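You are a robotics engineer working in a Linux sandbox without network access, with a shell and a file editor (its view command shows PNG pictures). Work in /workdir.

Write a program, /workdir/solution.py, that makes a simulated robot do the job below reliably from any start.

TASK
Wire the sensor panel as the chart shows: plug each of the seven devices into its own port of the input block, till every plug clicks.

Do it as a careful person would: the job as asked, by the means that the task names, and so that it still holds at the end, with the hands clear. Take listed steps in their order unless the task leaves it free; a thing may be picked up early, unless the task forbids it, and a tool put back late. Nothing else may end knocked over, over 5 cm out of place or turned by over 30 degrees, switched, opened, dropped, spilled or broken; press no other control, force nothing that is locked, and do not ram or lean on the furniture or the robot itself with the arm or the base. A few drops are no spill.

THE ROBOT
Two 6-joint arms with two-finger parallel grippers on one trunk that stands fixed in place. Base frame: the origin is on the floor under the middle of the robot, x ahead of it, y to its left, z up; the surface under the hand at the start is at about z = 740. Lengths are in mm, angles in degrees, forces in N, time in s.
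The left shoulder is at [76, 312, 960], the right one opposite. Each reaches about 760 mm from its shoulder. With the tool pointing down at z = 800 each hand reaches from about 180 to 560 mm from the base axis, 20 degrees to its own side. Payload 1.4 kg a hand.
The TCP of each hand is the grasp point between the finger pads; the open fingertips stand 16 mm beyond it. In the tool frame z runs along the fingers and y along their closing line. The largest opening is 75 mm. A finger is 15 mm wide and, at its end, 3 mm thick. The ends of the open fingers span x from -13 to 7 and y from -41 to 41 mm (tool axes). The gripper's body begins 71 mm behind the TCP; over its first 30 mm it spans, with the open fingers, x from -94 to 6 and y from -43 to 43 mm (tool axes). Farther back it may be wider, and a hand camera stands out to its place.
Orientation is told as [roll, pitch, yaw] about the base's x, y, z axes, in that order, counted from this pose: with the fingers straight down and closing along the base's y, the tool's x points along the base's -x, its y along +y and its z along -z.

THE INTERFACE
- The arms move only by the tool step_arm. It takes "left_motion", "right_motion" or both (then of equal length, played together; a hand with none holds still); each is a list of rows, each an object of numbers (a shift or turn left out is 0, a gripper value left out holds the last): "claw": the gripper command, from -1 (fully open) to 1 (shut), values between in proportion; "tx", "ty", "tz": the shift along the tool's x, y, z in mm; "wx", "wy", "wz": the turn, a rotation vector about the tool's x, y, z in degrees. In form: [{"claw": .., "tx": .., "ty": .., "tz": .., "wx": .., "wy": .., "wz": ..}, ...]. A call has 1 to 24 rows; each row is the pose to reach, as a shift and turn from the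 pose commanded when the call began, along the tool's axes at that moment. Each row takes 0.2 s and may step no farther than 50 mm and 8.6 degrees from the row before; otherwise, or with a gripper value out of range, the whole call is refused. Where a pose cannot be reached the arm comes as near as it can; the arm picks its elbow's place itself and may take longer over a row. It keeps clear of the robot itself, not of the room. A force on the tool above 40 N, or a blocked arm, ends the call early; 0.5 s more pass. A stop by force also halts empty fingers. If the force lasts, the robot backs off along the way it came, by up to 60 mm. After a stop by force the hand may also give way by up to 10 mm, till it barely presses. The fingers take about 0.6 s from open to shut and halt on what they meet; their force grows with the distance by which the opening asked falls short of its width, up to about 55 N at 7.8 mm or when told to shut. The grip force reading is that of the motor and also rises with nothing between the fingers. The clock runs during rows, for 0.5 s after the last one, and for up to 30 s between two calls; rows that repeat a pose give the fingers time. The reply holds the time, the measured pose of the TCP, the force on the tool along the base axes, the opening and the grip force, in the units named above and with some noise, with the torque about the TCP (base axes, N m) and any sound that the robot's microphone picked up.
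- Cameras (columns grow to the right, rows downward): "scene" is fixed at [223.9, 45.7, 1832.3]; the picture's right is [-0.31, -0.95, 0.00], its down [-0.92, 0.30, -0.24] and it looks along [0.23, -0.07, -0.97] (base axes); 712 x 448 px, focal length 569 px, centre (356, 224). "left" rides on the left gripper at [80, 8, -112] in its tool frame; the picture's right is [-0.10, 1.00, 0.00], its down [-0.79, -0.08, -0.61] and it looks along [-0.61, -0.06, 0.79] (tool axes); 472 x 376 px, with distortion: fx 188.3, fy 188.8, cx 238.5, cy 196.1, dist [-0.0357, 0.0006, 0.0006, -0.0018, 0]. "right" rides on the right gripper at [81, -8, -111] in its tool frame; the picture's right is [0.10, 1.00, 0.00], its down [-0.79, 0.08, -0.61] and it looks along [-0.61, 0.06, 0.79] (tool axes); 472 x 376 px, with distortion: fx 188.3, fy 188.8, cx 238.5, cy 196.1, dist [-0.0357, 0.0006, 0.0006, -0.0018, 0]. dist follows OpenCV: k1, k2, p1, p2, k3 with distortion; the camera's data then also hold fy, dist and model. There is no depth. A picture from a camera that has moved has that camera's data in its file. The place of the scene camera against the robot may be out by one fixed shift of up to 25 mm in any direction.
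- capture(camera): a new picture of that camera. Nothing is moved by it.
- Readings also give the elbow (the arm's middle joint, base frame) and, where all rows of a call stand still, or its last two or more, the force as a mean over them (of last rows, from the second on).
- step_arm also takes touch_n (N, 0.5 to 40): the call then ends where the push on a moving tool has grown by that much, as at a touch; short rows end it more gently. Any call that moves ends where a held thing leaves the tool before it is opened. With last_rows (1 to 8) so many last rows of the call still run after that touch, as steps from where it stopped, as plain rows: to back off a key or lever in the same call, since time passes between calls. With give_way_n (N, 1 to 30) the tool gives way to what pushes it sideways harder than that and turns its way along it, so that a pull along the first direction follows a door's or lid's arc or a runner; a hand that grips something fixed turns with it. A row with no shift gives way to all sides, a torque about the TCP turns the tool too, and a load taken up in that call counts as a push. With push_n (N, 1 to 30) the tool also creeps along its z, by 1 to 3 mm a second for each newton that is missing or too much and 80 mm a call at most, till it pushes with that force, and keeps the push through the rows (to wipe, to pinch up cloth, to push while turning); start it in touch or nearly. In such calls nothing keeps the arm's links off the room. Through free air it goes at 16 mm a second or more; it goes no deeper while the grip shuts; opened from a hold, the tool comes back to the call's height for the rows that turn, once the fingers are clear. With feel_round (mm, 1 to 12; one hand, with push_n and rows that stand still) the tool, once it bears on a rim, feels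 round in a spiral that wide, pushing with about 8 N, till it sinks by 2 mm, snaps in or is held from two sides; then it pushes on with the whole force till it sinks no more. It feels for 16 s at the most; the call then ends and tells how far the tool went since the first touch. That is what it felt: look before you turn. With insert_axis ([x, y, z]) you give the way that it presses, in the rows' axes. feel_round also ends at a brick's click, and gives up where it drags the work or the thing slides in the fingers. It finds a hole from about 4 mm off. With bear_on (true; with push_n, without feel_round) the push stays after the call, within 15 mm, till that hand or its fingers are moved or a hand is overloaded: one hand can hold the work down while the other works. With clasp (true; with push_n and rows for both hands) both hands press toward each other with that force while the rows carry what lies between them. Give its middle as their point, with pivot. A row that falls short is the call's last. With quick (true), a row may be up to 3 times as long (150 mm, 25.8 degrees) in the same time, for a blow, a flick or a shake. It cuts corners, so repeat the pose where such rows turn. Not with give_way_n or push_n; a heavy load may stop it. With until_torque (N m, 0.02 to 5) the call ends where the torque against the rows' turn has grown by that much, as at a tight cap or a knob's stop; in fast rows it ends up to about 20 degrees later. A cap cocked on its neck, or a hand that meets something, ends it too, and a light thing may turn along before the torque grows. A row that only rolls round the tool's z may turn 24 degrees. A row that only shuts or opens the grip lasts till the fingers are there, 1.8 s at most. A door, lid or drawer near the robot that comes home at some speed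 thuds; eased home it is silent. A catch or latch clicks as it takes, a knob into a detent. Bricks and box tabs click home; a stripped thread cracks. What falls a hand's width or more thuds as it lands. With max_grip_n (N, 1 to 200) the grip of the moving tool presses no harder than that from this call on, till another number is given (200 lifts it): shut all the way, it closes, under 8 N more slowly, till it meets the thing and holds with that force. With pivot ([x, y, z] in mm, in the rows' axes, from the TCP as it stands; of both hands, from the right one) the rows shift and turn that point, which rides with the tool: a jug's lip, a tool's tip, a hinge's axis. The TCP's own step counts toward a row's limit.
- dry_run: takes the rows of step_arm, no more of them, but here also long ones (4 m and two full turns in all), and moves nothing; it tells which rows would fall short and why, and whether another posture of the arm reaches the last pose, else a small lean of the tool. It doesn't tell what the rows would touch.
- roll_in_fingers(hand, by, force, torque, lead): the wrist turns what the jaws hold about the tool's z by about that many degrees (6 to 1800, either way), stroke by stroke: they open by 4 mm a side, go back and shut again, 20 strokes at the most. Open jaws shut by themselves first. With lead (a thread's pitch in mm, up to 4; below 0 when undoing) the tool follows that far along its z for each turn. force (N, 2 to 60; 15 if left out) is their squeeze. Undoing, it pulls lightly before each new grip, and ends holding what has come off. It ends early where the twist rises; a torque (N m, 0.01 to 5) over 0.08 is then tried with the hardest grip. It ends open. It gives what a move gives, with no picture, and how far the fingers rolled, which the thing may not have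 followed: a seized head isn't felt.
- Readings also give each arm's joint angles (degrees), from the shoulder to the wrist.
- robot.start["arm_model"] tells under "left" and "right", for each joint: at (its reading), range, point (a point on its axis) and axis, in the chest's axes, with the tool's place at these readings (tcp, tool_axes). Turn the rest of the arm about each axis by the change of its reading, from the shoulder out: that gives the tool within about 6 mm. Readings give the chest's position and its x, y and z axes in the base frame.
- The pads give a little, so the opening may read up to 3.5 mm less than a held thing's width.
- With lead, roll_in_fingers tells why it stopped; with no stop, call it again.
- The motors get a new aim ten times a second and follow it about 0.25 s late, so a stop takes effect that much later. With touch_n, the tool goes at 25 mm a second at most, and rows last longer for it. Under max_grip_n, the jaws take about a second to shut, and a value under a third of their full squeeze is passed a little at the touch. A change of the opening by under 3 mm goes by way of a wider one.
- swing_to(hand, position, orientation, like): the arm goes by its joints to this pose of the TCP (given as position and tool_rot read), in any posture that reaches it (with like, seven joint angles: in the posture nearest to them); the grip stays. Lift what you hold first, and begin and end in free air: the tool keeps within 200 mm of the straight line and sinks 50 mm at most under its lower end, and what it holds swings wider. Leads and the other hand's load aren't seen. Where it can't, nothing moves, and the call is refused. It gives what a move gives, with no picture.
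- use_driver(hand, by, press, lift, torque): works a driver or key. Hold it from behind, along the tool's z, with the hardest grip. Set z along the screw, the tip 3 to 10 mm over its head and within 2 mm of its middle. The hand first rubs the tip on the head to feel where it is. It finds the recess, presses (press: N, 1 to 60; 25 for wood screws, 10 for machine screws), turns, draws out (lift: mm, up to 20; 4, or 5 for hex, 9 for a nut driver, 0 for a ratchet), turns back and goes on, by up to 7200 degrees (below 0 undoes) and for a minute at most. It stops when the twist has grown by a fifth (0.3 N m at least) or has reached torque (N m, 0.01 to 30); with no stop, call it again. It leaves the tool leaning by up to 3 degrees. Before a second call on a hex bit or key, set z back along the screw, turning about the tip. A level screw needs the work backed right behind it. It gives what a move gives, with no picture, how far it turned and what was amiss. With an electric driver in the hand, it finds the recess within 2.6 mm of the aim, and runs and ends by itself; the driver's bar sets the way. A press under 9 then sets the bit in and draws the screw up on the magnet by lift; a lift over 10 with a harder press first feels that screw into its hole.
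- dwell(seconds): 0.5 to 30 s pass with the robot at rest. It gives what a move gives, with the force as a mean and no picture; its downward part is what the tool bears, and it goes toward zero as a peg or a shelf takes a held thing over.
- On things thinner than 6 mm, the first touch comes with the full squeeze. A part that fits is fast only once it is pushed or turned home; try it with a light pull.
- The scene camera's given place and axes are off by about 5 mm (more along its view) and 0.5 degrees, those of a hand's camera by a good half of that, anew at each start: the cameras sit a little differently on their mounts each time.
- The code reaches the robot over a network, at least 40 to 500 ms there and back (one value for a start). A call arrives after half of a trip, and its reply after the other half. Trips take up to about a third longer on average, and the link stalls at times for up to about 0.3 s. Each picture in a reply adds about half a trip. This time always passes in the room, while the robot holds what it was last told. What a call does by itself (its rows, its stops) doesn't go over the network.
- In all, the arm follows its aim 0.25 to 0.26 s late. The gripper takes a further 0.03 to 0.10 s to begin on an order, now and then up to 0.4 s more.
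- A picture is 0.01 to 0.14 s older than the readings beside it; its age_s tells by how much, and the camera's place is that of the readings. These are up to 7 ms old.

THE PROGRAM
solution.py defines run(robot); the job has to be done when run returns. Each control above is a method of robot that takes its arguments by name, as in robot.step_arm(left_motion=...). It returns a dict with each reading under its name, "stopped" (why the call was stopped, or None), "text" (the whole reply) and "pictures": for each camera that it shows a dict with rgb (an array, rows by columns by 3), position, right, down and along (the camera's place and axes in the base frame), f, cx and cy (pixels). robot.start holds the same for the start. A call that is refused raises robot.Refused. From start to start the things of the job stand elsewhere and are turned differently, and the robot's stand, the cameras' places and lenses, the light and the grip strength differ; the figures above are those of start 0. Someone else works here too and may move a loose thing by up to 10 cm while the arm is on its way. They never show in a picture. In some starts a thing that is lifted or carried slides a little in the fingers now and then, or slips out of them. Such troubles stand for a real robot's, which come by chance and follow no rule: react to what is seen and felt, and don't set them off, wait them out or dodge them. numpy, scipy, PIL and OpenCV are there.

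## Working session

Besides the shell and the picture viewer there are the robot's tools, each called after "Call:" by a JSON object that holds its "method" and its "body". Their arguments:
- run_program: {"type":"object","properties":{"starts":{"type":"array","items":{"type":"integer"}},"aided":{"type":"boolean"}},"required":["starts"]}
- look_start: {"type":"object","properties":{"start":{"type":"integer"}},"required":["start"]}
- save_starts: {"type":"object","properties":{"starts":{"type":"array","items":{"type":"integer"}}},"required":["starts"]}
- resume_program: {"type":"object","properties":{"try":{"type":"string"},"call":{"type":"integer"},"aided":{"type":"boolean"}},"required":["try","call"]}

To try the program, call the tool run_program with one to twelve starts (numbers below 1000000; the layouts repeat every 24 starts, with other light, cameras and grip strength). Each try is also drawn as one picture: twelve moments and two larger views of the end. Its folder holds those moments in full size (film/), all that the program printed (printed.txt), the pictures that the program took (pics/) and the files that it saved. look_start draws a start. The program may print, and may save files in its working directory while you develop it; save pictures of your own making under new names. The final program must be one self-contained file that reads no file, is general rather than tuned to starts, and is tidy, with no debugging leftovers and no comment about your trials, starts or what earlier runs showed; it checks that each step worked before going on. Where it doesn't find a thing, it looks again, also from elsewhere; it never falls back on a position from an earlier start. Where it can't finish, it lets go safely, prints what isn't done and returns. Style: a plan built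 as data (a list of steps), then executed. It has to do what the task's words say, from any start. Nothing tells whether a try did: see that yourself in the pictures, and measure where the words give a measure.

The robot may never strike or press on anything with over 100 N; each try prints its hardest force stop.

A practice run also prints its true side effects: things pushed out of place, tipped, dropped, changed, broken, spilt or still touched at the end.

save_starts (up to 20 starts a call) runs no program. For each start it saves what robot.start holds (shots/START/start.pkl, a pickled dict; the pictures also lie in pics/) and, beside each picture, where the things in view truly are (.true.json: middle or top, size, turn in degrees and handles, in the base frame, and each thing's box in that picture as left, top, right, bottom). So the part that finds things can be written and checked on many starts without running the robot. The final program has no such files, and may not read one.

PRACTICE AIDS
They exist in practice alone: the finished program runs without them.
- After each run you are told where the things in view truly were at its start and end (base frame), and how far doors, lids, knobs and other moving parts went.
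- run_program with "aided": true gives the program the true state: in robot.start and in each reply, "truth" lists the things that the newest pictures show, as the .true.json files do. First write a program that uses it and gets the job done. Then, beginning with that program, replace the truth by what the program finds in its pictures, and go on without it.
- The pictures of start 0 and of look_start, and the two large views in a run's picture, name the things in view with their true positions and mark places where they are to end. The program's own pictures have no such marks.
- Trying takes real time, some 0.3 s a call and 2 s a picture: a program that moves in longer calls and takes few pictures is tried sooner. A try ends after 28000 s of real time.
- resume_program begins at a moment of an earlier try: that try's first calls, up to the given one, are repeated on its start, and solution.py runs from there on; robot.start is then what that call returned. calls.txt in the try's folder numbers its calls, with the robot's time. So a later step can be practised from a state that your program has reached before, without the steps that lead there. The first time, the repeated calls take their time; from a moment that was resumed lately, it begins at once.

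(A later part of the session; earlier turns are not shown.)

Call:
{"method": "run_program", "body": {"starts": [72,73,74,75,76,77,78,79,80,81,82,90]}}

```text
start 72: the program ran to its end; ended at 1427 s after 633 calls; force stops 0; side effects: none; picture: runs/036_start72/film.png
truly, at the start (base frame, mm): green lead middle [553.0, 335.0, 745.0]; green plug middle [620.0, 264.0, 748.0], turned 32.0 degrees; green plug middle [583.0, 245.0, 748.0], turned 35.0 degrees; yellow lead middle [538.0, 366.0, 743.0]; yellow plug middle [521.0, 271.0, 748.0], turned -25.0 degrees; yellow plug middle [481.0, 288.0, 748.0], turned -20.0 degrees; yellow lead middle [357.0, 300.0, 743.0]; yellow plug middle [360.0, 204.0, 748.0], turned -9.0 degrees; yellow plug middle [319.0, 212.0, 748.0], turned -9.0 degrees; yellow lead middle [308.0, 400.0, 743.0]; yellow plug middle [344.0, 311.0, 748.0], turned 9.0 degrees; yellow plug middle [302.0, 304.0, 748.0], turned 12.0 degrees; black lead middle [589.0, -269.0, 743.0]; black plug middle [599.0, -173.0, 748.0], turned 9.0 degrees; black plug middle [557.0, -178.0, 748.0], turned 9.0 degrees; yellow lead middle [491.0, -307.0, 743.0]
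truly, at the end (base frame, mm): green lead middle [584.0, 108.0, 843.0]; green plug middle [546.0, 163.0, 792.0], turned -173.0 degrees; green plug middle [547.0, 56.0, 792.0], turned 121.0 degrees; yellow lead middle [440.0, 106.0, 837.0]; yellow plug middle [402.0, 163.0, 792.0], turned -169.0 degrees; yellow plug middle [402.0, 57.0, 792.0], turned 141.0 degrees; yellow lead middle [495.0, 100.0, 814.0]; yellow plug middle [498.0, 56.0, 792.0], turned -48.0 degrees; yellow plug middle [451.0, 162.0, 792.0], turned -170.0 degrees; yellow lead middle [504.0, 111.0, 837.0]; yellow plug middle [499.0, 163.0, 792.0], turned 136.0 degrees; yellow plug middle [452.0, 56.0, 792.0], turned 128.0 degrees; black lead middle [545.0, -59.0, 806.0]; black plug middle [548.0, 14.0, 792.0], turned -100.0 degrees; black plug middle [547.0, -93.0, 792.0], turned 40.0 degrees; yellow lead middle [507.0, -41.0, 820.0]
NEST to port 6: no plug can be taken.
NEST to port 6: no plug can be taken.
NEST to port 6: the plug is not where it was.
All fourteen plugs have clicked.

start 73: the program ran to its end; ended at 2470 s after 1115 calls; force stops 0; side effects: none; picture: runs/036_start73/film.png
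truly, at the start (base frame, mm): green lead middle [622.0, 382.0, 748.0]; green plug middle [630.0, 297.0, 748.0], turned -158.0 degrees; green plug middle [605.0, 287.0, 748.0], turned 160.0 degrees; yellow lead middle [504.0, 354.0, 743.0]; yellow plug middle [514.0, 257.0, 748.0], turned -1.0 degrees; yellow plug middle [473.0, 264.0, 748.0], turned -6.0 degrees; yellow lead middle [303.0, 200.0, 760.0]; yellow plug middle [343.0, 131.0, 748.0], turned 20.0 degrees; yellow plug middle [303.0, 119.0, 748.0], turned 20.0 degrees; yellow lead middle [358.0, 319.0, 743.0]; yellow plug middle [367.0, 223.0, 748.0], turned -5.0 degrees; yellow plug middle [325.0, 228.0, 748.0], turned -5.0 degrees; black lead middle [590.0, -404.0, 743.0]; black plug middle [608.0, -309.0, 748.0], turned 4.0 degrees; black plug middle [566.0, -310.0, 748.0], turned 4.0 degrees; yellow lead middle [488.0, -337.0, 743.0]
truly, at the end (base frame, mm): green lead middle [584.0, 60.0, 841.0]; green plug middle [548.0, 6.0, 792.0], turned -60.0 degrees; green plug middle [547.0, 113.0, 792.0], turned -1.0 degrees; yellow lead middle [505.0, 49.0, 838.0]; yellow plug middle [499.0, 113.0, 792.0], turned 136.0 degrees; yellow plug middle [451.0, 6.0, 792.0], turned 129.0 degrees; yellow lead middle [395.0, 78.0, 838.0]; yellow plug middle [403.0, 113.0, 792.0], turned -132.0 degrees; yellow plug middle [403.0, 6.0, 792.0], turned 142.0 degrees; yellow lead middle [498.0, 42.0, 812.0]; yellow plug middle [451.0, 113.0, 792.0], turned -171.0 degrees; yellow plug middle [499.0, 6.0, 792.0], turned 127.0 degrees; black lead middle [553.0, -85.0, 805.0]; black plug middle [546.0, -37.0, 792.0], turned 55.0 degrees; black plug middle [547.0, -143.0, 792.0], turned -83.0 degrees; yellow lead middle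 [464.0, -106.0, 841.0]
NETWORK to port NET: the grip is not fit for a socket.
SUPPLY to port 24 V: the plug has moved in the fingers.
SUPPLY to port 24 V: the grip is not fit for a socket.
SUPPLY to port 24 V: the plug does not go in.
SUPPLY to port 24 V: the plug has moved in the fingers.
SUPPLY to port 24 V: the plug is not in the fingers.
BIN C to port 5: the plug has moved in the fingers.
BIN C to port 5: the plug does not go in.
BIN C to port 5: the plug does not go in.
BIN C to port 5: the plug is not in the fingers.
BIN C to port 5: the plug is not where it was.
BIN C to port 5: the plug is not where it was.
BIN C to port 5: the plug is out of reach.
BIN C to port 5: the grip is not fit for a socket.
BIN C to port 5: the plug is not where it was.
All fourteen plugs have clicked.

start 74: the program ran to its end; ended at 2463 s after 995 calls; force stops 0; side effects: none; picture: runs/036_start74/film.png
truly, at the start (base frame, mm): green lead middle [563.0, 294.0, 744.0]; green plug middle [618.0, 213.0, 748.0], turned 23.0 degrees; green plug middle [577.0, 200.0, 748.0], turned 21.0 degrees; yellow lead middle [505.0, 322.0, 745.0]; yellow plug middle [531.0, 229.0, 748.0], turned 7.0 degrees; yellow plug middle [489.0, 228.0, 748.0], turned 5.0 degrees; yellow lead middle [311.0, 211.0, 743.0]; yellow plug middle [339.0, 119.0, 748.0], turned 6.0 degrees; yellow plug middle [297.0, 116.0, 748.0], turned 6.0 degrees; yellow lead middle [371.0, 297.0, 743.0]; yellow plug middle [425.0, 217.0, 748.0], turned 23.0 degrees; yellow plug middle [385.0, 202.0, 748.0], turned 23.0 degrees; black lead middle [640.0, -349.0, 743.0]; black plug middle [631.0, -253.0, 748.0], turned 20.0 degrees; black plug middle [591.0, -266.0, 748.0], turned 20.0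 degrees; yellow lead middle [491.0, -376.0, 743.0]
truly, at the end (base frame, mm): green lead middle [586.0, 54.0, 832.0]; green plug middle [547.0, 113.0, 792.0], turned -178.0 degrees; green plug middle [547.0, 6.0, 792.0], turned 122.0 degrees; yellow lead middle [507.0, 61.0, 853.0]; yellow plug middle [451.0, 113.0, 792.0], turned -6.0 degrees; yellow plug middle [499.0, 6.0, 792.0], turned 64.0 degrees; yellow lead middle [407.0, 66.0, 821.0]; yellow plug middle [403.0, 113.0, 792.0], turned 171.0 degrees; yellow plug middle [403.0, 6.0, 792.0], turned 68.0 degrees; yellow lead middle [477.0, 73.0, 829.0]; yellow plug middle [451.0, 6.0, 792.0], turned -51.0 degrees; yellow plug middle [499.0, 113.0, 792.0], turned 135.0 degrees; black lead middle [552.0, -108.0, 808.0]; black plug middle [547.0, -36.0, 792.0], turned -53.0 degrees; black plug middle [547.0, -143.0, 792.0], turned -109.0 degrees; yellow lead middle [459.0, -107.0, 836.0]
NETWORK to port NET: the grip is not fit for a socket.
NETWORK to port NET: the grip is not fit for a socket.
NETWORK to port NET: the plug is not where it was.
SUPPLY to port 24 V: the grip is not fit for a socket.
SUPPLY to port 24 V: the plug does not go in.
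SUPPLY to port 24 V: a finger stands on something.
BIN B to port 1: the plug does not go in.
BIN B to port 1: the plug does not go in.
BIN B to port 1: the plug is not in the fingers.
BIN A to port 3: the grip is not fit for a socket.
BIN A to port 3: a finger stands on something.
NEST to port 6: the grip is not fit for a socket.
All fourteen plugs have clicked.

start 75: the program ran to its end; ended at 1406 s after 590 calls; force stops 0; side effects: none; picture: runs/036_start75/film.png
truly, at the start (base frame, mm): green lead middle [605.0, 287.0, 743.0]; green plug middle [603.0, 190.0, 748.0], turned -12.0 degrees; green plug middle [562.0, 201.0, 748.0], turned -12.0 degrees; yellow lead middle [487.0, 368.0, 743.0]; yellow plug middle [522.0, 278.0, 748.0], turned 11.0 degrees; yellow plug middle [481.0, 271.0, 748.0], turned 11.0 degrees; yellow lead middle [362.0, 233.0, 743.0]; yellow plug middle [359.0, 151.0, 748.0], turned 9.0 degrees; yellow plug middle [318.0, 145.0, 748.0], turned 10.0 degrees; yellow lead middle [312.0, 374.0, 743.0]; yellow plug middle [353.0, 286.0, 748.0], turned 14.0 degrees; yellow plug middle [312.0, 277.0, 748.0], turned 14.0 degrees; black lead middle [617.0, -352.0, 743.0]; black plug middle [617.0, -256.0, 748.0], turned 15.0 degrees; black plug middle [576.0, -265.0, 748.0], turned 15.0 degrees; yellow lead middle [491.0, -357.0, 743.0]
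truly, at the end (base frame, mm): green lead middle [547.0, 76.0, 811.0]; green plug middle [548.0, 5.0, 792.0], turned -58.0 degrees; green plug middle [547.0, 113.0, 792.0], turned -177.0 degrees; yellow lead middle [500.0, 45.0, 812.0]; yellow plug middle [450.0, 113.0, 792.0], turned -169.0 degrees; yellow plug middle [499.0, 6.0, 792.0], turned 129.0 degrees; yellow lead middle [445.0, 41.0, 842.0]; yellow plug middle [402.0, 7.0, 792.0], turned -112.0 degrees; yellow plug middle [403.0, 113.0, 792.0], turned -169.0 degrees; yellow lead middle [506.0, 41.0, 841.0]; yellow plug middle [499.0, 113.0, 792.0], turned 136.0 degrees; yellow plug middle [451.0, 6.0, 792.0], turned 125.0 degrees; black lead middle [549.0, -108.0, 809.0]; black plug middle [547.0, -37.0, 792.0], turned -55.0 degrees; black plug middle [547.0, -143.0, 792.0], turned 37.0 degrees; yellow lead middle [508.0, -90.0, 821.0]
All fourteen plugs have clicked.

start 76: the program ran to its end; ended at 1918 s after 879 calls; force stops 0; side effects: none; picture: runs/036_start76/film.png
truly, at the start (base frame, mm): green lead middle [522.0, 220.0, 743.0]; green plug middle [575.0, 139.0, 748.0], turned 23.0 degrees; green plug middle [535.0, 124.0, 748.0], turned 23.0 degrees; yellow lead middle [450.0, 239.0, 743.0]; yellow plug middle [477.0, 147.0, 748.0], turned 6.0 degrees; yellow plug middle [435.0, 144.0, 748.0], turned 6.0 degrees; yellow lead middle [360.0, 206.0, 743.0]; yellow plug middle [380.0, 111.0, 748.0], turned 1.0 degrees; yellow plug middle [338.0, 112.0, 748.0], turned 1.0 degrees; yellow lead middle [253.0, 223.0, 743.0]; yellow plug middle [271.0, 128.0, 748.0], turned 0.0 degrees; yellow plug middle [229.0, 129.0, 748.0], turned 0.0 degrees; black lead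 middle [575.0, -422.0, 743.0]; black plug middle [550.0, -329.0, 748.0], turned 30.0 degrees; black plug middle [513.0, -348.0, 748.0], turned 30.0 degrees; yellow lead middle [441.0, -457.0, 743.0]
truly, at the end (base frame, mm): green lead middle [537.0, -43.0, 840.0]; green plug middle [497.0, 13.0, 792.0], turned 176.0 degrees; green plug middle [498.0, -94.0, 792.0], turned 159.0 degrees; yellow lead middle [455.0, -29.0, 818.0]; yellow plug middle [449.0, -94.0, 792.0], turned -7.0 degrees; yellow plug middle [401.0, 13.0, 792.0], turned -170.0 degrees; yellow lead middle [442.0, -44.0, 816.0]; yellow plug middle [450.0, 14.0, 795.0], turned 138.0 degrees; yellow plug middle [401.0, -94.0, 792.0], turned 61.0 degrees; yellow lead middle [479.0, 361.0, 748.0]; yellow plug middle [449.0, 321.0, 753.0], turned -145.0 degrees; yellow plug middle [409.0, 305.0, 751.0], turned 118.0 degrees; black lead middle [533.0, -186.0, 840.0]; black plug middle [496.0, -243.0, 792.0], turned 50.0 degrees; black plug middle [496.0, -136.0, 792.0], turned 121.0 degrees; yellow lead middle [413.0, -212.0, 836.0]
SUPPLY to port 24 V: the grip is not fit for a socket.
BIN B to port 1: the plug has moved in the fingers.
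BIN C to port 5: the grip is not fit for a socket.
BIN C to port 5: the grip is not fit for a socket.
BIN C to port 5: the grip is not fit for a socket.
BIN C to port 5: the grip is not fit for a socket.
BIN C to port 5: the grip is not fit for a socket.
BIN C to port 5: the grip is not fit for a socket.
BIN C to port 5: no plug can be taken.
NEST to port 6: the plug has moved in the fingers.
BIN C to port 5: no plug can be taken.
BIN C to port 5: the plug is not where it was.
BIN C to port 5: no plug can be taken.
BIN C to port 5: no plug can be taken.
BIN C to port 5: the plug is not where it was.
BIN C to port 5: no plug can be taken.
Not done: BIN C to port 5

start 77: the program ran to its end; ended at 1943 s after 888 calls; force stops 0; side effects: none; picture: runs/036_start77/film.png
truly, at the start (base frame, mm): green lead middle [621.0, 361.0, 743.0]; green plug middle [631.0, 265.0, 748.0], turned -4.0 degrees; green plug middle [590.0, 269.0, 748.0], turned -4.0 degrees; yellow lead middle [476.0, 293.0, 743.0]; yellow plug middle [514.0, 204.0, 748.0], turned 13.0 degrees; yellow plug middle [473.0, 197.0, 748.0], turned 13.0 degrees; yellow lead middle [407.0, 327.0, 743.0]; yellow plug middle [428.0, 233.0, 748.0], turned 2.0 degrees; yellow plug middle [386.0, 233.0, 748.0], turned 2.0 degrees; yellow lead middle [345.0, 191.0, 743.0]; yellow plug middle [352.0, 95.0, 748.0], turned -6.0 degrees; yellow plug middle [310.0, 101.0, 748.0], turned -6.0 degrees; black lead middle [543.0, -357.0, 744.0]; black plug middle [610.0, -290.0, 748.0], turned -31.0 degrees; black plug middle [576.0, -265.0, 748.0], turned -29.0 degrees; yellow lead middle [490.0, -357.0, 745.0]
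truly, at the end (base frame, mm): green lead middle [552.0, 69.0, 814.0]; green plug middle [547.0, 6.0, 792.0], turned 10.0 degrees; green plug middle [547.0, 113.0, 792.0], turned 177.0 degrees; yellow lead middle [510.0, 65.0, 837.0]; yellow plug middle [451.0, 113.0, 792.0], turned -170.0 degrees; yellow plug middle [499.0, 6.0, 792.0], turned 129.0 degrees; yellow lead middle [504.0, 70.0, 839.0]; yellow plug middle [499.0, 113.0, 792.0], turned 137.0 degrees; yellow plug middle [451.0, 6.0, 792.0], turned -168.0 degrees; yellow lead middle [508.0, -89.0, 818.0]; yellow plug middle [499.0, -36.0, 792.0], turned -80.0 degrees; yellow plug middle [451.0, -142.0, 792.0], turned -129.0 degrees; black lead middle [587.0, -87.0, 839.0]; black plug middle [547.0, -143.0, 792.0], turned 50.0 degrees; black plug middle [547.0, -36.0, 792.0], turned 126.0 degrees; yellow lead middle [416.0, 37.0, 833.0]
NETWORK to port NET: the plug is out of reach.
NETWORK to port NET: the grip is not fit for a socket.
SUPPLY to port 24 V: a finger stands on something.
SUPPLY to port 24 V: a finger stands on something.
VACUUM to port 2: the plug is not in the fingers.
VACUUM to port 2: the plug has not clicked, and has not come back with the hand.
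BIN C to port 5: no plug can be taken.
BIN C to port 5: no plug can be taken.
NEST to port 6: the plug does not go in.
All fourteen plugs have clicked.

start 78: the program ran to its end; ended at 1718 s after 720 calls; force stops 0; side effects: none; picture: runs/036_start78/film.png
truly, at the start (base frame, mm): green lead middle [565.0, 366.0, 743.0]; green plug middle [614.0, 283.0, 748.0], turned 20.0 degrees; green plug middle [574.0, 270.0, 748.0], turned 20.0 degrees; yellow lead middle [492.0, 335.0, 743.0]; yellow plug middle [511.0, 240.0, 748.0], turned 1.0 degrees; yellow plug middle [469.0, 241.0, 748.0], turned 1.0 degrees; yellow lead middle [403.0, 326.0, 743.0]; yellow plug middle [428.0, 233.0, 748.0], turned 5.0 degrees; yellow plug middle [386.0, 231.0, 748.0], turned 5.0 degrees; yellow lead middle [301.0, 280.0, 743.0]; yellow plug middle [335.0, 190.0, 748.0], turned 11.0 degrees; yellow plug middle [294.0, 184.0, 748.0], turned 11.0 degrees; black lead middle [602.0, -372.0, 743.0]; black plug middle [645.0, -285.0, 748.0], turned -12.0 degrees; black plug middle [604.0, -275.0, 748.0], turned -12.0 degrees; yellow lead middle [484.0, -330.0, 743.0]
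truly, at the end (base frame, mm): green lead middle [586.0, 58.0, 834.0]; green plug middle [547.0, 113.0, 792.0], turned -178.0 degrees; green plug middle [547.0, 6.0, 792.0], turned 121.0 degrees; yellow lead middle [442.0, 54.0, 831.0]; yellow plug middle [403.0, 113.0, 792.0], turned -171.0 degrees; yellow plug middle [404.0, 6.0, 792.0], turned 128.0 degrees; yellow lead middle [499.0, 50.0, 807.0]; yellow plug middle [451.0, 113.0, 792.0], turned -170.0 degrees; yellow plug middle [499.0, 6.0, 792.0], turned 126.0 degrees; yellow lead middle [503.0, 59.0, 840.0]; yellow plug middle [499.0, 113.0, 792.0], turned 136.0 degrees; yellow plug middle [450.0, 7.0, 792.0], turned 127.0 degrees; black lead middle [589.0, -76.0, 854.0]; black plug middle [547.0, -36.0, 792.0], turned 9.0 degrees; black plug middle [547.0, -143.0, 792.0], turned 54.0 degrees; yellow lead middle [429.0, -92.0, 873.0]
NETWORK to port NET: the grip is not fit for a socket.
SUPPLY to port 24 V: the grip is not fit for a socket.
VACUUM to port 2: the plug has moved in the fingers.
NEST to port 6: the grip is not fit for a socket.
NEST to port 6: the plug does not go in.
All fourteen plugs have clicked.

start 79: the program ran to its end; ended at 1275 s after 617 calls; force stops 0; side effects: none; picture: runs/036_start79/film.png
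truly, at the start (base frame, mm): green lead middle [586.0, 391.0, 743.0]; green plug middle [627.0, 304.0, 748.0], turned 17.0 degrees; green plug middle [587.0, 293.0, 748.0], turned 13.0 degrees; yellow lead middle [518.0, 362.0, 743.0]; yellow plug middle [539.0, 267.0, 748.0], turned 3.0 degrees; yellow plug middle [497.0, 268.0, 748.0], turned 1.0 degrees; yellow lead middle [416.0, 406.0, 743.0]; yellow plug middle [433.0, 311.0, 748.0], turned 0.0 degrees; yellow plug middle [391.0, 313.0, 748.0], turned 0.0 degrees; yellow lead middle [293.0, 322.0, 743.0]; yellow plug middle [323.0, 230.0, 748.0], turned 7.0 degrees; yellow plug middle [281.0, 226.0, 748.0], turned 7.0 degrees; black lead middle [559.0, -253.0, 743.0]; black plug middle [628.0, -185.0, 748.0], turned -31.0 degrees; black plug middle [592.0, -163.0, 748.0], turned -31.0 degrees; yellow lead middle [491.0, -334.0, 743.0]
truly, at the end (base frame, mm): green lead middle [549.0, 130.0, 822.0]; green plug middle [548.0, 56.0, 793.0], turned 10.0 degrees; green plug middle [547.0, 163.0, 792.0], turned -179.0 degrees; yellow lead middle [442.0, 106.0, 838.0]; yellow plug middle [403.0, 163.0, 792.0], turned -170.0 degrees; yellow plug middle [404.0, 56.0, 792.0], turned 127.0 degrees; yellow lead middle [488.0, 126.0, 836.0]; yellow plug middle [499.0, 162.0, 792.0], turned 137.0 degrees; yellow plug middle [451.0, 56.0, 792.0], turned 129.0 degrees; yellow lead middle [511.0, 113.0, 832.0]; yellow plug middle [451.0, 163.0, 792.0], turned -170.0 degrees; yellow plug middle [499.0, 56.0, 792.0], turned 142.0 degrees; black lead middle [553.0, -58.0, 823.0]; black plug middle [548.0, 14.0, 792.0], turned -123.0 degrees; black plug middle [547.0, -93.0, 792.0], turned 68.0 degrees; yellow lead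 middle [456.0, -7.0, 831.0]
All fourteen plugs have clicked.

start 80: the program ran to its end; ended at 1545 s after 732 calls; force stops 0; side effects: none; picture: runs/036_start80/film.png
truly, at the start (base frame, mm): green lead middle [623.0, 395.0, 743.0]; green plug middle [638.0, 300.0, 748.0], turned -1.0 degrees; green plug middle [596.0, 303.0, 748.0], turned -1.0 degrees; yellow lead middle [545.0, 370.0, 743.0]; yellow plug middle [541.0, 274.0, 748.0], turned -13.0 degrees; yellow plug middle [500.0, 284.0, 748.0], turned -13.0 degrees; yellow lead middle [306.0, 270.0, 743.0]; yellow plug middle [353.0, 185.0, 748.0], turned 18.0 degrees; yellow plug middle [313.0, 173.0, 748.0], turned 18.0 degrees; yellow lead middle [292.0, 384.0, 743.0]; yellow plug middle [348.0, 304.0, 748.0], turned 24.0 degrees; yellow plug middle [309.0, 289.0, 748.0], turned 21.0 degrees; black lead middle [689.0, -315.0, 743.0]; black plug middle [668.0, -221.0, 748.0], turned 27.0 degrees; black plug middle [630.0, -238.0, 748.0], turned 27.0 degrees; yellow lead middle [491.0, -307.0, 743.0]
truly, at the end (base frame, mm): green lead middle [591.0, 103.0, 840.0]; green plug middle [547.0, 56.0, 792.0], turned 79.0 degrees; green plug middle [547.0, 163.0, 792.0], turned 172.0 degrees; yellow lead middle [501.0, 100.0, 808.0]; yellow plug middle [451.0, 163.0, 792.0], turned -170.0 degrees; yellow plug middle [499.0, 56.0, 792.0], turned 128.0 degrees; yellow lead middle [490.0, 133.0, 833.0]; yellow plug middle [499.0, 163.0, 792.0], turned 140.0 degrees; yellow plug middle [451.0, 56.0, 792.0], turned 129.0 degrees; yellow lead middle [444.0, 115.0, 835.0]; yellow plug middle [404.0, 56.0, 792.0], turned -52.0 degrees; yellow plug middle [403.0, 163.0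, 792.0], turned -167.0 degrees; black lead middle [579.0, -50.0, 817.0]; black plug middle [547.0, 14.0, 792.0], turned -69.0 degrees; black plug middle [546.0, -94.0, 793.0], turned -135.0 degrees; yellow lead middle [452.0, -55.0, 823.0]
NETWORK to port NET: the lead has slipped out of the fingers.
NETWORK to port NET: the grip is not fit for a socket.
SUPPLY to port 24 V: the grip is not fit for a socket.
SUPPLY to port 24 V: the grip is not fit for a socket.
SUPPLY to port 24 V: the plug has moved in the fingers.
NEST to port 6: a finger stands on something.
All fourteen plugs have clicked.

start 81: the program ran to its end; ended at 1518 s after 685 calls; force stops 0; side effects: none; picture: runs/036_start81/film.png
truly, at the start (base frame, mm): green lead middle [595.0, 346.0, 743.0]; green plug middle [611.0, 251.0, 748.0], turned -1.0 degrees; green plug middle [570.0, 254.0, 748.0], turned -1.0 degrees; yellow lead middle [507.0, 307.0, 743.0]; yellow plug middle [516.0, 211.0, 748.0], turned -5.0 degrees; yellow plug middle [474.0, 216.0, 748.0], turned -5.0 degrees; yellow lead middle [348.0, 233.0, 743.0]; yellow plug middle [343.0, 148.0, 748.0], turned 5.0 degrees; yellow plug middle [301.0, 146.0, 748.0], turned 5.0 degrees; yellow lead middle [337.0, 379.0, 743.0]; yellow plug middle [339.0, 283.0, 748.0], turned -9.0 degrees; yellow plug middle [298.0, 291.0, 748.0], turned -9.0 degrees; black lead middle [555.0, -333.0, 744.0]; black plug middle [618.0, -261.0, 748.0], turned -28.0 degrees; black plug middle [582.0, -240.0, 748.0], turned -25.0 degrees; yellow lead middle [493.0, -357.0, 745.0]
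truly, at the end (base frame, mm): green lead middle [576.0, 72.0, 830.0]; green plug middle [547.0, 6.0, 792.0], turned -58.0 degrees; green plug middle [547.0, 113.0, 792.0], turned -173.0 degrees; yellow lead middle [436.0, 63.0, 849.0]; yellow plug middle [403.0, 6.0, 792.0], turned -40.0 degrees; yellow plug middle [403.0, 113.0, 792.0], turned 10.0 degrees; yellow lead middle [460.0, 31.0, 809.0]; yellow plug middle [450.0, 113.0, 792.0], turned -170.0 degrees; yellow plug middle [499.0, 6.0, 792.0], turned 147.0 degrees; yellow lead middle [501.0, 68.0, 839.0]; yellow plug middle [499.0, 113.0, 792.0], turned 136.0 degrees; yellow plug middle [451.0, 6.0, 792.0], turned 129.0 degrees; black lead middle [587.0, -86.0, 840.0]; black plug middle [547.0, -143.0, 792.0], turned 50.0 degrees; black plug middle [547.0, -36.0, 792.0], turned 114.0 degrees; yellow lead middle [450.0, -104.0, 821.0]
VACUUM to port 2: the plug is not in the fingers.
VACUUM to port 2: the plug has moved in the fingers.
VACUUM to port 2: the plug has moved in the fingers.
BIN C to port 5: the lead has slipped out of the fingers.
All fourteen plugs have clicked.

start 82: the program ran to its end; ended at 1780 s after 742 calls; force stops 0; side effects: none; picture: runs/036_start82/film.png
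truly, at the start (base frame, mm): green lead middle [682.0, 439.0, 743.0]; green plug middle [663.0, 344.0, 748.0], turned -21.0 degrees; green plug middle [625.0, 361.0, 748.0], turned -21.0 degrees; yellow lead middle [494.0, 401.0, 743.0]; yellow plug middle [512.0, 306.0, 748.0], turned 0.0 degrees; yellow plug middle [470.0, 308.0, 748.0], turned 0.0 degrees; yellow lead middle [410.0, 440.0, 743.0]; yellow plug middle [428.0, 346.0, 748.0], turned 0.0 degrees; yellow plug middle [386.0, 347.0, 748.0], turned 0.0 degrees; yellow lead middle [347.0, 344.0, 743.0]; yellow plug middle [349.0, 248.0, 748.0], turned -9.0 degrees; yellow plug middle [308.0, 256.0, 748.0], turned -9.0 degrees; black lead middle [602.0, -257.0, 743.0]; black plug middle [599.0, -160.0, 748.0], turned 16.0 degrees; black plug middle [558.0, -170.0, 748.0], turned 16.0 degrees; yellow lead middle [491.0, -257.0, 743.0]
truly, at the end (base frame, mm): green lead middle [548.0, 179.0, 818.0]; green plug middle [548.0, 106.0, 792.0], turned -16.0 degrees; green plug middle [548.0, 213.0, 792.0], turned 175.0 degrees; yellow lead middle [466.0, 171.0, 830.0]; yellow plug middle [499.0, 213.0, 792.0], turned 136.0 degrees; yellow plug middle [450.0, 107.0, 792.0], turned 58.0 degrees; yellow lead middle [437.0, 160.0, 850.0]; yellow plug middle [403.0, 213.0, 792.0], turned -170.0 degrees; yellow plug middle [403.0, 106.0, 792.0], turned 139.0 degrees; yellow lead middle [437.0, 143.0, 826.0]; yellow plug middle [498.0, 106.0, 792.0], turned -2.0 degrees; yellow plug middle [450.0, 214.0, 792.0], turned -157.0 degrees; black lead middle [539.0, -8.0, 810.0]; black plug middle [548.0, 64.0, 792.0], turned -122.0 degrees; black plug middle [547.0, -43.0, 792.0], turned 42.0 degrees; yellow lead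 middle [511.0, 7.0, 823.0]
NETWORK to port NET: the grip is not fit for a socket.
NETWORK to port NET: the grip is not fit for a socket.
NETWORK to port NET: the lead has slipped out of the fingers.
SUPPLY to port 24 V: the grip is not fit for a socket.
BIN B to port 1: a finger stands on something.
BIN A to port 3: the grip is not fit for a socket.
NEST to port 6: the grip is not fit for a socket.
NEST to port 6: the plug has moved in the fingers.
All fourteen plugs have clicked.

start 90: the program ran to its end; ended at 2222 s after 1041 calls; force stops 0; side effects: none; picture: runs/036_start90/film.png
truly, at the start (base frame, mm): green lead middle [522.0, 235.0, 743.0]; green plug middle [560.0, 147.0, 748.0], turned 13.0 degrees; green plug middle [519.0, 139.0, 748.0], turned 13.0 degrees; yellow lead middle [438.0, 237.0, 743.0]; yellow plug middle [470.0, 146.0, 748.0], turned 8.0 degrees; yellow plug middle [428.0, 141.0, 748.0], turned 8.0 degrees; yellow lead middle [361.0, 224.0, 743.0]; yellow plug middle [384.0, 130.0, 748.0], turned 3.0 degrees; yellow plug middle [342.0, 129.0, 748.0], turned 3.0 degrees; yellow lead middle [249.0, 217.0, 743.0]; yellow plug middle [286.0, 128.0, 748.0], turned 12.0 degrees; yellow plug middle [245.0, 121.0, 748.0], turned 12.0 degrees; black lead middle [534.0, -437.0, 743.0]; black plug middle [567.0, -346.0, 748.0], turned -6.0 degrees; black plug middle [526.0, -340.0, 748.0], turned -6.0 degrees; yellow lead middle [441.0, -457.0, 743.0]
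truly, at the end (base frame, mm): green lead middle [536.0, -46.0, 831.0]; green plug middle [497.0, 13.0, 792.0], turned 175.0 degrees; green plug middle [498.0, -94.0, 792.0], turned 122.0 degrees; yellow lead middle [446.0, -51.0, 804.0]; yellow plug middle [401.0, 13.0, 792.0], turned -174.0 degrees; yellow plug middle [450.0, -95.0, 792.0], turned 128.0 degrees; yellow lead middle [456.0, -59.0, 842.0]; yellow plug middle [449.0, 13.0, 792.0], turned 136.0 degrees; yellow plug middle [401.0, -94.0, 792.0], turned 116.0 degrees; yellow lead middle [356.0, -64.0, 811.0]; yellow plug middle [352.0, 13.0, 792.0], turned 130.0 degrees; yellow plug middle [354.0, -95.0, 792.0], turned -107.0 degrees; black lead middle [537.0, -185.0, 829.0]; black plug middle [497.0, -136.0, 792.0], turned -67.0 degrees; black plug middle [497.0, -243.0, 792.0], turned 49.0 degrees; yellow lead middle [414.0, -206.0, 838.0]
NETWORK to port NET: the grip is not fit for a socket.
VACUUM to port 2: the plug does not go in.
VACUUM to port 2: the plug has not clicked, and has not come back with the hand.
VACUUM to port 2: no plug can be taken.
BIN C to port 5: the plug does not go in.
BIN C to port 5: the plug has moved in the fingers.
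BIN C to port 5: the plug does not go in.
BIN C to port 5: the plug does not go in.
All fourteen plugs have clicked.
```

```bash
cd /workdir && python3 dev/sum.py 036 | awk '/^== /{p=($2 ~ /start(72|73|76|77|90)/)} p' ; python3 dev/pair.py 036; for d in runs/036_*; do echo $d $(grep -o "snap" $d/trace.txt | wc -l) $(grep -o "heard:.*pop" $d/trace.txt | wc -l); done
```

```text
== 036_start72 All fourteen plugs have clicked.
NETWORK #31 g[59 8 -10 32] z-2b33d0s-4 h14/2 y-30#48(2,-1,-4)COK
NET #65 g[68 -8 0 32] z-0b29d3s0 h17/-2 y-25#81(0,0,-6)u58pCOK
SUPPLY #104 g[59 -8 0 32] z2b35d-1s2 h14/2 y20#120(0,1,-4)COK
24 V #140 g[68 0 0 32] z4b33d3s0 h14/0 y25#157(0,0,-6)u58COK
BIN B #176 g[63 0 0 32] z-0b34d2s0 h14/2 y-20#193(0,0,-5)COK
1 #210 g[68 0 0 32] z-1b33d5s0 h15/-2 y-15#226(1,0,-6)u64u57COK
VACUUM #250 g[59 0 0 32] z2b35d2s-1 h14/1 y20#269(-1,0,-5)COK
2 #289 g[72 0 0 32] z2b36d2s0 h14/1 y15#306(0,0,-5)u59COK
BIN A #325 g[59 0 0 24] z0b33d2s-1 h15/0 y-75#340(0,0,-4)COK
3 #356 g[67 0 0 32] z2b33d5s-2 h14/0 y-20#370(-2,0,-7)u59u56COK
BIN C #391 g[59 0 0 24] z0b33d2s2 h14/0 y-20#407(1,0,-6)COK
5 #424 g[67 8 0 32] z-0b33d-0s-3 h15/0 y-20#440(1,0,-5)u56COK
NEST !!#461 no plug can be taken
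NEST !!#480 no plug can be taken
left #499 g[59 -8 0 32] z0b34d-0s0 h14/0 OK
NEST #526 g[59 0 0 32] !!#528 the plug is not where it was
NEST #540 g[72 0 0 32] z1b36d2s2 h14/0 y80#558(-1,0,-3)u59COK
6 #582 g[72 -8 0 32] z2b34d2s-1 h14/1 y20#598(0,0,-3)u59u50COK
   ok/setbacks [15, 3] calls 633
== 036_start73 All fourteen plugs have clicked.
NETWORK #33 g[100 15 0 20 34] z-3b37d2s-1 h14/-2 !!#43 unfit
NETWORK #57 g[59 0 0 32] z-1b35d2s0 h14/1 y-30#73(-2,-1,-6)COK
NET #97 g[69 0 0 32] z2b34d5s1 h14/-1 y-25#112(-3,0,-6)u58COK
SUPPLY #138 g[72 -8 -10 32] z-2b35d1s-1 h14/2 !!#153 the plug has moved in the fingers
SUPPLY #168 g[100 0 20 32 34] z-1b31d2s-1 h14/8 !!#178 unfit
SUPPLY #194 g[72 -8 0 32] z1b34d0s-4 h14/6 y15#210(6,0,-3)^(5,1,-2)^(5,-1,-2)^(4,-1,-3)^^!!#250 the plug does not go in
SUPPLY #265 g[72 -8 -10 32] z1b32d-0s-2 h14/1 h14/3 !!#278 the plug has moved in the fingers
SUPPLY #293 g[63 -8 10 24] z3b33d-0s1 h14/1 y20#308(1,0,-4)COK
24 V #328 g[63 0 0 32] z1b27d7s-8 h29/-15 !!#338 the plug is not in the fingers
24 V #352 g[71 0 10 24] z1b27d4s-1 h14/4 y25#370(-1,0,-6)u63u54COK
BIN B #394 g[59 0 0 32] z2b34d2s0 h14/0 y-20#411(-1,-1,-4)COK
1 #431 g[67 0 0 32] z1b35d2s0 h14/2 y-20#447(-2,0,-6)u58COK
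VACUUM #469 g[59 0 0 32] z2b34d2s-1 h14/0 y20#486(-2,0,-6)COK
2 #505 g[60 0 0 32] z6b34d1s0 h14/-1 y20#522(0,1,-5)COK
BIN A #540 g[59 0 0 24] z2b35d2s0 h14/1 y-75#558(-2,0,-4)COK
3 #581 g[65 0 0 32] z1b35d7s0 h14/1 y-20#597(-2,0,-5)u57COK
BIN C #622 g[63 8 -10 32] z2b31d0s7 h16/-1 !!#637 the plug has moved in the fingers
BIN C #652 g[50 0 0 32] z9b36d2s0 h14/3 y-20#668(4,0,-2)^(5,0,0)^(-8,3,-4)pppu24^^!!#708 the plug does not go in
BIN C #722 g[63 0 0 32] z1b33d2s1 h14/0 y-20#741(2,-1,-2)^(1,-1,-2)^(0,0,-2)^(5,-4,1)^^!!#781 the plug does not go in
BIN C #796 g[59 0 0 32] z2b33d2s4 h14/2 y-20#813(1,0,-2)pCOK
5 #836 g[50 0 0 32] z1b36d7s1 h8/18 !!#846 the plug is not in the fingers
5 #860 g[63 0 0 32] !!#862 the plug is not where it was
5 #876 g[63 0 0 32] !!#878 the plug is not where it was
5 #892 g[63 0 0 32] !!#894 the plug is out of reach
BIN C z51b35d-1s-1 ^^h14/0 y-25#926(1,0,-3)pCOK
5 #947 g[63 0 0 32] z2b42d2s0 h14/3 !!#957 unfit
5 #974 g[63 0 0 32] !!#978 the plug is not where it was
5 #992 g[59 0 0 32] z2b37d2s0 h14/2 y-20#1007(1,0,-2)COK
NEST #1028 g[59 0 0 24] z3b34d2s-2 h14/0 y75#1046(-1,0,-4)COK
6 #1065 g[52 0 0 32] z2b30d8s1 h14/1 y20#1082(-2,1,-5)COK
   ok/setbacks [15, 15] calls 1115
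== 036_start76 Not done: BIN C to port 5
NETWORK #31 g[59 0 -10 32] z2b32d2s2 h14/1 y-35#47(-2,0,-5)COK
NET #71 g[56 8 0 32] z2b28d5s-6 h15/-1 y-25#87(2,1,-4)pCOK
SUPPLY #109 g[85 0 0 32 34] z1b32d2s2 h14/8 !!#119 unfit
SUPPLY #133 g[59 0 0 32] z3b31d2s2 h14/2 y20#148(-2,0,-4)COK
24 V #167 g[63 8 -10 32] z3b34d-0s4 h14/2 y25#183(-1,0,-5)COK
BIN B #201 g[59 0 0 32] z2b31d2s3 h17/0 !!#214 the plug has moved in the fingers
BIN B #229 g[59 0 0 32] z2b31d2s1 h14/1 y-20#248(-1,0,-6)COK
1 #267 g[51 0 0 32] z2b30d4s1 h14/0 y-20#283(6,0,-3)^(-8,3,-5)^(6,0,-3)COK
VACUUM #323 g[59 0 0 32] z2b33d2s-1 h14/0 y20#340(-3,1,-5)COK
2 #364 g[67 -8 0 32] z5b34d-3s2 h14/1 y20#380(0,1,-5)u55COK
BIN A #402 g[67 0 0 32] z2b32d2s5 h14/0 y-80#419(-2,0,-5)u63u60u52pppu51ppCOK
3 #456 g[61 0 0 32] z3b32d5s0 h14/1 y-30#472(-6,0,-6)COK
BIN C #494 g[100 0 0 32 34] z0b32d3s1 h14/2 !!#503 unfit
BIN C #517 g[100 0 0 32 34] z0b32d2s0 h14/2 !!#527 unfit
BIN C #541 g[100 0 0 32 34] z0b33d2s1 h14/2 !!#551 unfit
BIN C #565 g[100 0 20 32 34] z0b31d2s0 h14/-1 !!#575 unfit
BIN C #589 g[85 0 0 32 34] z0b35d3s2 h14/1 !!#598 unfit
BIN C #612 g[100 0 0 32 34] z0b32d2s0 h14/1 !!#622 unfit
BIN C !!#636 no plug can be taken
NEST #648 g[59 0 0 32] z3b33d1s1 h14/0 y75#663(-2,0,-4)COK
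6 #683 g[61 0 0 32] z3b32d6s-1 h16/2 !!#696 the plug has moved in the fingers
6 #713 g[77 0 0 32] z2b35d2s-3 h14/0 y55#727(1,0,-4)u52pCOK
BIN C !!#770 no plug can be taken
BIN C #789 g[100 0 0 32 34] !!#793 the plug is not where it was
BIN C !!#805 no plug can be taken
BIN C !!#841 no plug can be taken
BIN C #860 g[100 0 0 32 34] !!#864 the plug is not where it was
BIN C !!#876 no plug can be taken
   ok/setbacks [12, 16] calls 879
== 036_start77 All fourteen plugs have clicked.
NETWORK #33 g[63 8 10 32] !!#36 the plug is out of reach
NETWORK #48 g[85 15 20 32 34] z-1b35d-1s0 h14/3 !!#57 unfit
NETWORK #71 g[59 0 0 32] z3b29d1s-1 h14/1 y-35#87(-5,0,-7)COK
NET #111 g[65 8 10 24] z6b36d1s-1 h15/2 y-25#125(-1,1,-6)u60u57pp<STOP#138>pu49COK
SUPPLY #159 g[59 0 0 32] z0b34d2s4 h14/0 y20#178(0,0,-7)COK
24 V #198 g[53 8 0 32] z16!!#206 a finger stands on something
24 V #220 g[64 8 0 32] z16!!#226 a finger stands on something
24 V #240 g[72 8 0 32] z1b32d-0s1 h14/2 y25#257(3,0,-5)u64u53COK
BIN B #281 g[59 0 0 32] z1b32d2s0 h14/1 y-20#298(0,0,-5)COK
1 #318 g[63 0 0 32] z1b32d2s1 h14/1 y-20#336(-1,0,-6)COK
VACUUM #354 g[64 0 0 32] z1b30d2s0 h3/-2 !!#363 the plug is not in the fingers
VACUUM #375 g[59 0 0 32] z7b26d-2s2 h15/6 y20#394(3,1,-8)p^^!!#404 the plug has not clicked, and has not come back with the hand
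VACUUM #418 g[59 0 0 24] z2b34d2s2 h14/0 y20#436(0,0,-6)COK
2 #455 g[61 -8 0 32] z2b35d2s1 h14/1 y20#472(-1,-1,-6)ppCOK
BIN A #492 g[59 0 0 32] z1b32d2s1 h14/1 y-75#509(4,3,-1)^(-1,0,-4)COK
3 #537 g[65 0 10 32] z0b34d6s-1 h14/1 y-20#552(-1,0,-6)u58COK
BIN C !!#574 no plug can be taken
BIN C !!#593 no plug can be taken
NEST #604 g[65 0 0 32] z0b34d7s3 h14/0 y65#621(4,-2,-5)^(4,-3,-1)^(7,1,-1)^(7,-3,-1)^^!!#652 the plug does not go in
NEST #667 g[59 0 0 24] z2b31d2s-2 h14/-1 y75#683(1,-3,-2)^(3,0,-4)COK
6 #711 g[63 0 0 32] z1b32d2s1 h15/3 y20#726(5,0,-3)^(5,0,-4)u56COK
right #771 g[70 0 180 32 34] z1b33d-2s-1 h15/0 OK
BIN C #798 g[62 -8 0 32] z4b35d3s-5 h14/5 y-20#817(0,0,-5)COK
5 #836 g[67 0 0 32] z-0b32d2s-2 h14/0 y-20#852(0,0,-3)u58COK
   ok/setbacks [15, 9] calls 888
== 036_start90 All fourteen plugs have clicked.
NETWORK #30 g[59 0 0 32] z0b33d2s-1 h14/0 y-35#48(-2,1,-6)COK
NET #72 g[65 0 0 32] z1b24d6s-3 h18/-5 !!#81 unfit
NET #97 g[77 -8 -10 32] z1b34d-0s-1 h14/0 y-25#112(0,1,-4)u68u50COK
SUPPLY #136 g[59 0 0 32] z-1b34d2s0 h14/2 y20#155(0,0,-5)COK
24 V #174 g[59 0 0 32] z-0b33d2s-2 h14/0 y25#189(0,0,-5)COK
BIN B #207 g[59 0 0 32] z3b32d1s0 h14/1 y-25#225(-1,0,-6)COK
1 #243 g[63 0 0 32] z2b34d2s-2 h14/0 y-20#259(-3,0,-6)u59u55COK
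VACUUM #287 g[59 0 0 32] z1b33d2s0 h14/2 y25#304(0,0,-5)pCOK
2 #324 g[63 0 0 32] z5b32d-0s2 h14/0 y20#341(9,1,0)^(8,1,0)^(8,0,0)^(7,-3,0)^^!!#377 the plug does not go in
2 #394 g[47 0 0 32] z10b31d2s5 h13/-1 y20#409(4,-1,-3)<STOP#414>^^(2,1,-7)^!!#431 the plug has not clicked, and has not come back with the hand
2 !!#445 no plug can be taken
VACUUM z46b30d-2s1 ^^^h14/0 (-2,1,-6)COK
2 #498 g[59 0 0 32] z-0b33d2s3 h14/3 y20#512(6,0,-3)^(5,0,-3)^^(5,0,-3)u58COK
BIN A #560 g[59 0 0 32] z2b33d2s1 h14/0 y-75#576(-2,0,-4)COK
3 #599 g[79 0 0 32] z1b37d4s-2 h14/1 y-30#615(1,-1,-6)u64u56COK
BIN C #638 g[59 -8 0 32] z2b32d-1s-2 h15/-1 y-50#656(3,1,-4)pCOK
5 #675 g[60 0 0 32] z1b33d6s-3 h14/2 h14/10 y-55#691(6,4,-2)^(8,0,0)^(11,5,0)^(9,-1,-2)^^!!#725 the plug does not go in
5 #742 g[59 0 0 32] z1b34d2s-1 h14/2 h14/8 !!#754 the plug has moved in the fingers
5 #771 g[52 0 0 32] z2b32d8s-4 h14/1 y-35#788(4,-1,-3)pppu56u51pppp<STOP#811>p^!!#815 the plug does not go in
5 #832 g[59 0 0 32] z1b30d2s-2 h14/2 y-55#846(-2,1,-5)pppu35^!!#861 the plug does not go in
BIN C z50b34d-0s-2 ^^h14/0 (0,-1,-6)COK
5 #915 g[72 0 0 32] z1b34d2s0 h14/-1 y-50#930(4,0,-4)u62u52COK
NEST #955 g[59 0 0 32] z2b33d2s-3 h14/0 y75#973(0,0,-4)COK
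6 #993 g[61 0 0 32] z0b32d6s0 h14/1 y50#1007(0,0,-6)pCOK
   ok/setbacks [16, 8] calls 1041
start72 at 2: 1 kept 0 kept unmoved since VACUUM 0 then 0 linked 0 at 6: 1
start73 at 2: 3 kept 2 kept unmoved since VACUUM 1 then 2 linked 0.76 at 6: 1
start74 at 2: 3 kept 2 kept unmoved since VACUUM 2 then 2 linked 0.8 at 6: 1
start75 at 2: 3 kept 2 kept unmoved since VACUUM 2 then 2 linked 0.9 at 6: 1
start76 at 2: 3 kept 2 kept unmoved since VACUUM 2 then 2 linked 0.6 at 6: 1
start77 at 2: 4 kept 3 kept unmoved since VACUUM 2 then 3 linked 0 at 6: 3
start78 at 2: 3 kept 2 kept unmoved since VACUUM 2 then 2 linked 0.93 at 6: 1
start79 at 2: 3 kept 2 kept unmoved since VACUUM 2 then 2 linked 0.68 at 6: 1
start80 at 2: 3 kept 2 kept unmoved since VACUUM 2 then 2 linked 0 at 6: 1
start81 at 2: 4 kept 2 kept unmoved since VACUUM 0 then 2 linked 0.77 at 6: 1
start82 at 2: 3 kept 2 kept unmoved since VACUUM 2 then 2 linked 0.92 at 6: 1
start90 at 2: 3 kept 2 kept unmoved since VACUUM 2 then 2 linked 0.78 at 6: 1
runs/036_start72 14 0
runs/036_start73 15 1
runs/036_start74 14 0
runs/036_start75 14 0
runs/036_start76 12 0
runs/036_start77 14 0
runs/036_start78 14 0
runs/036_start79 14 0
runs/036_start80 14 0
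runs/036_start81 14 0
runs/036_start82 14 0
runs/036_start90 16 2
```

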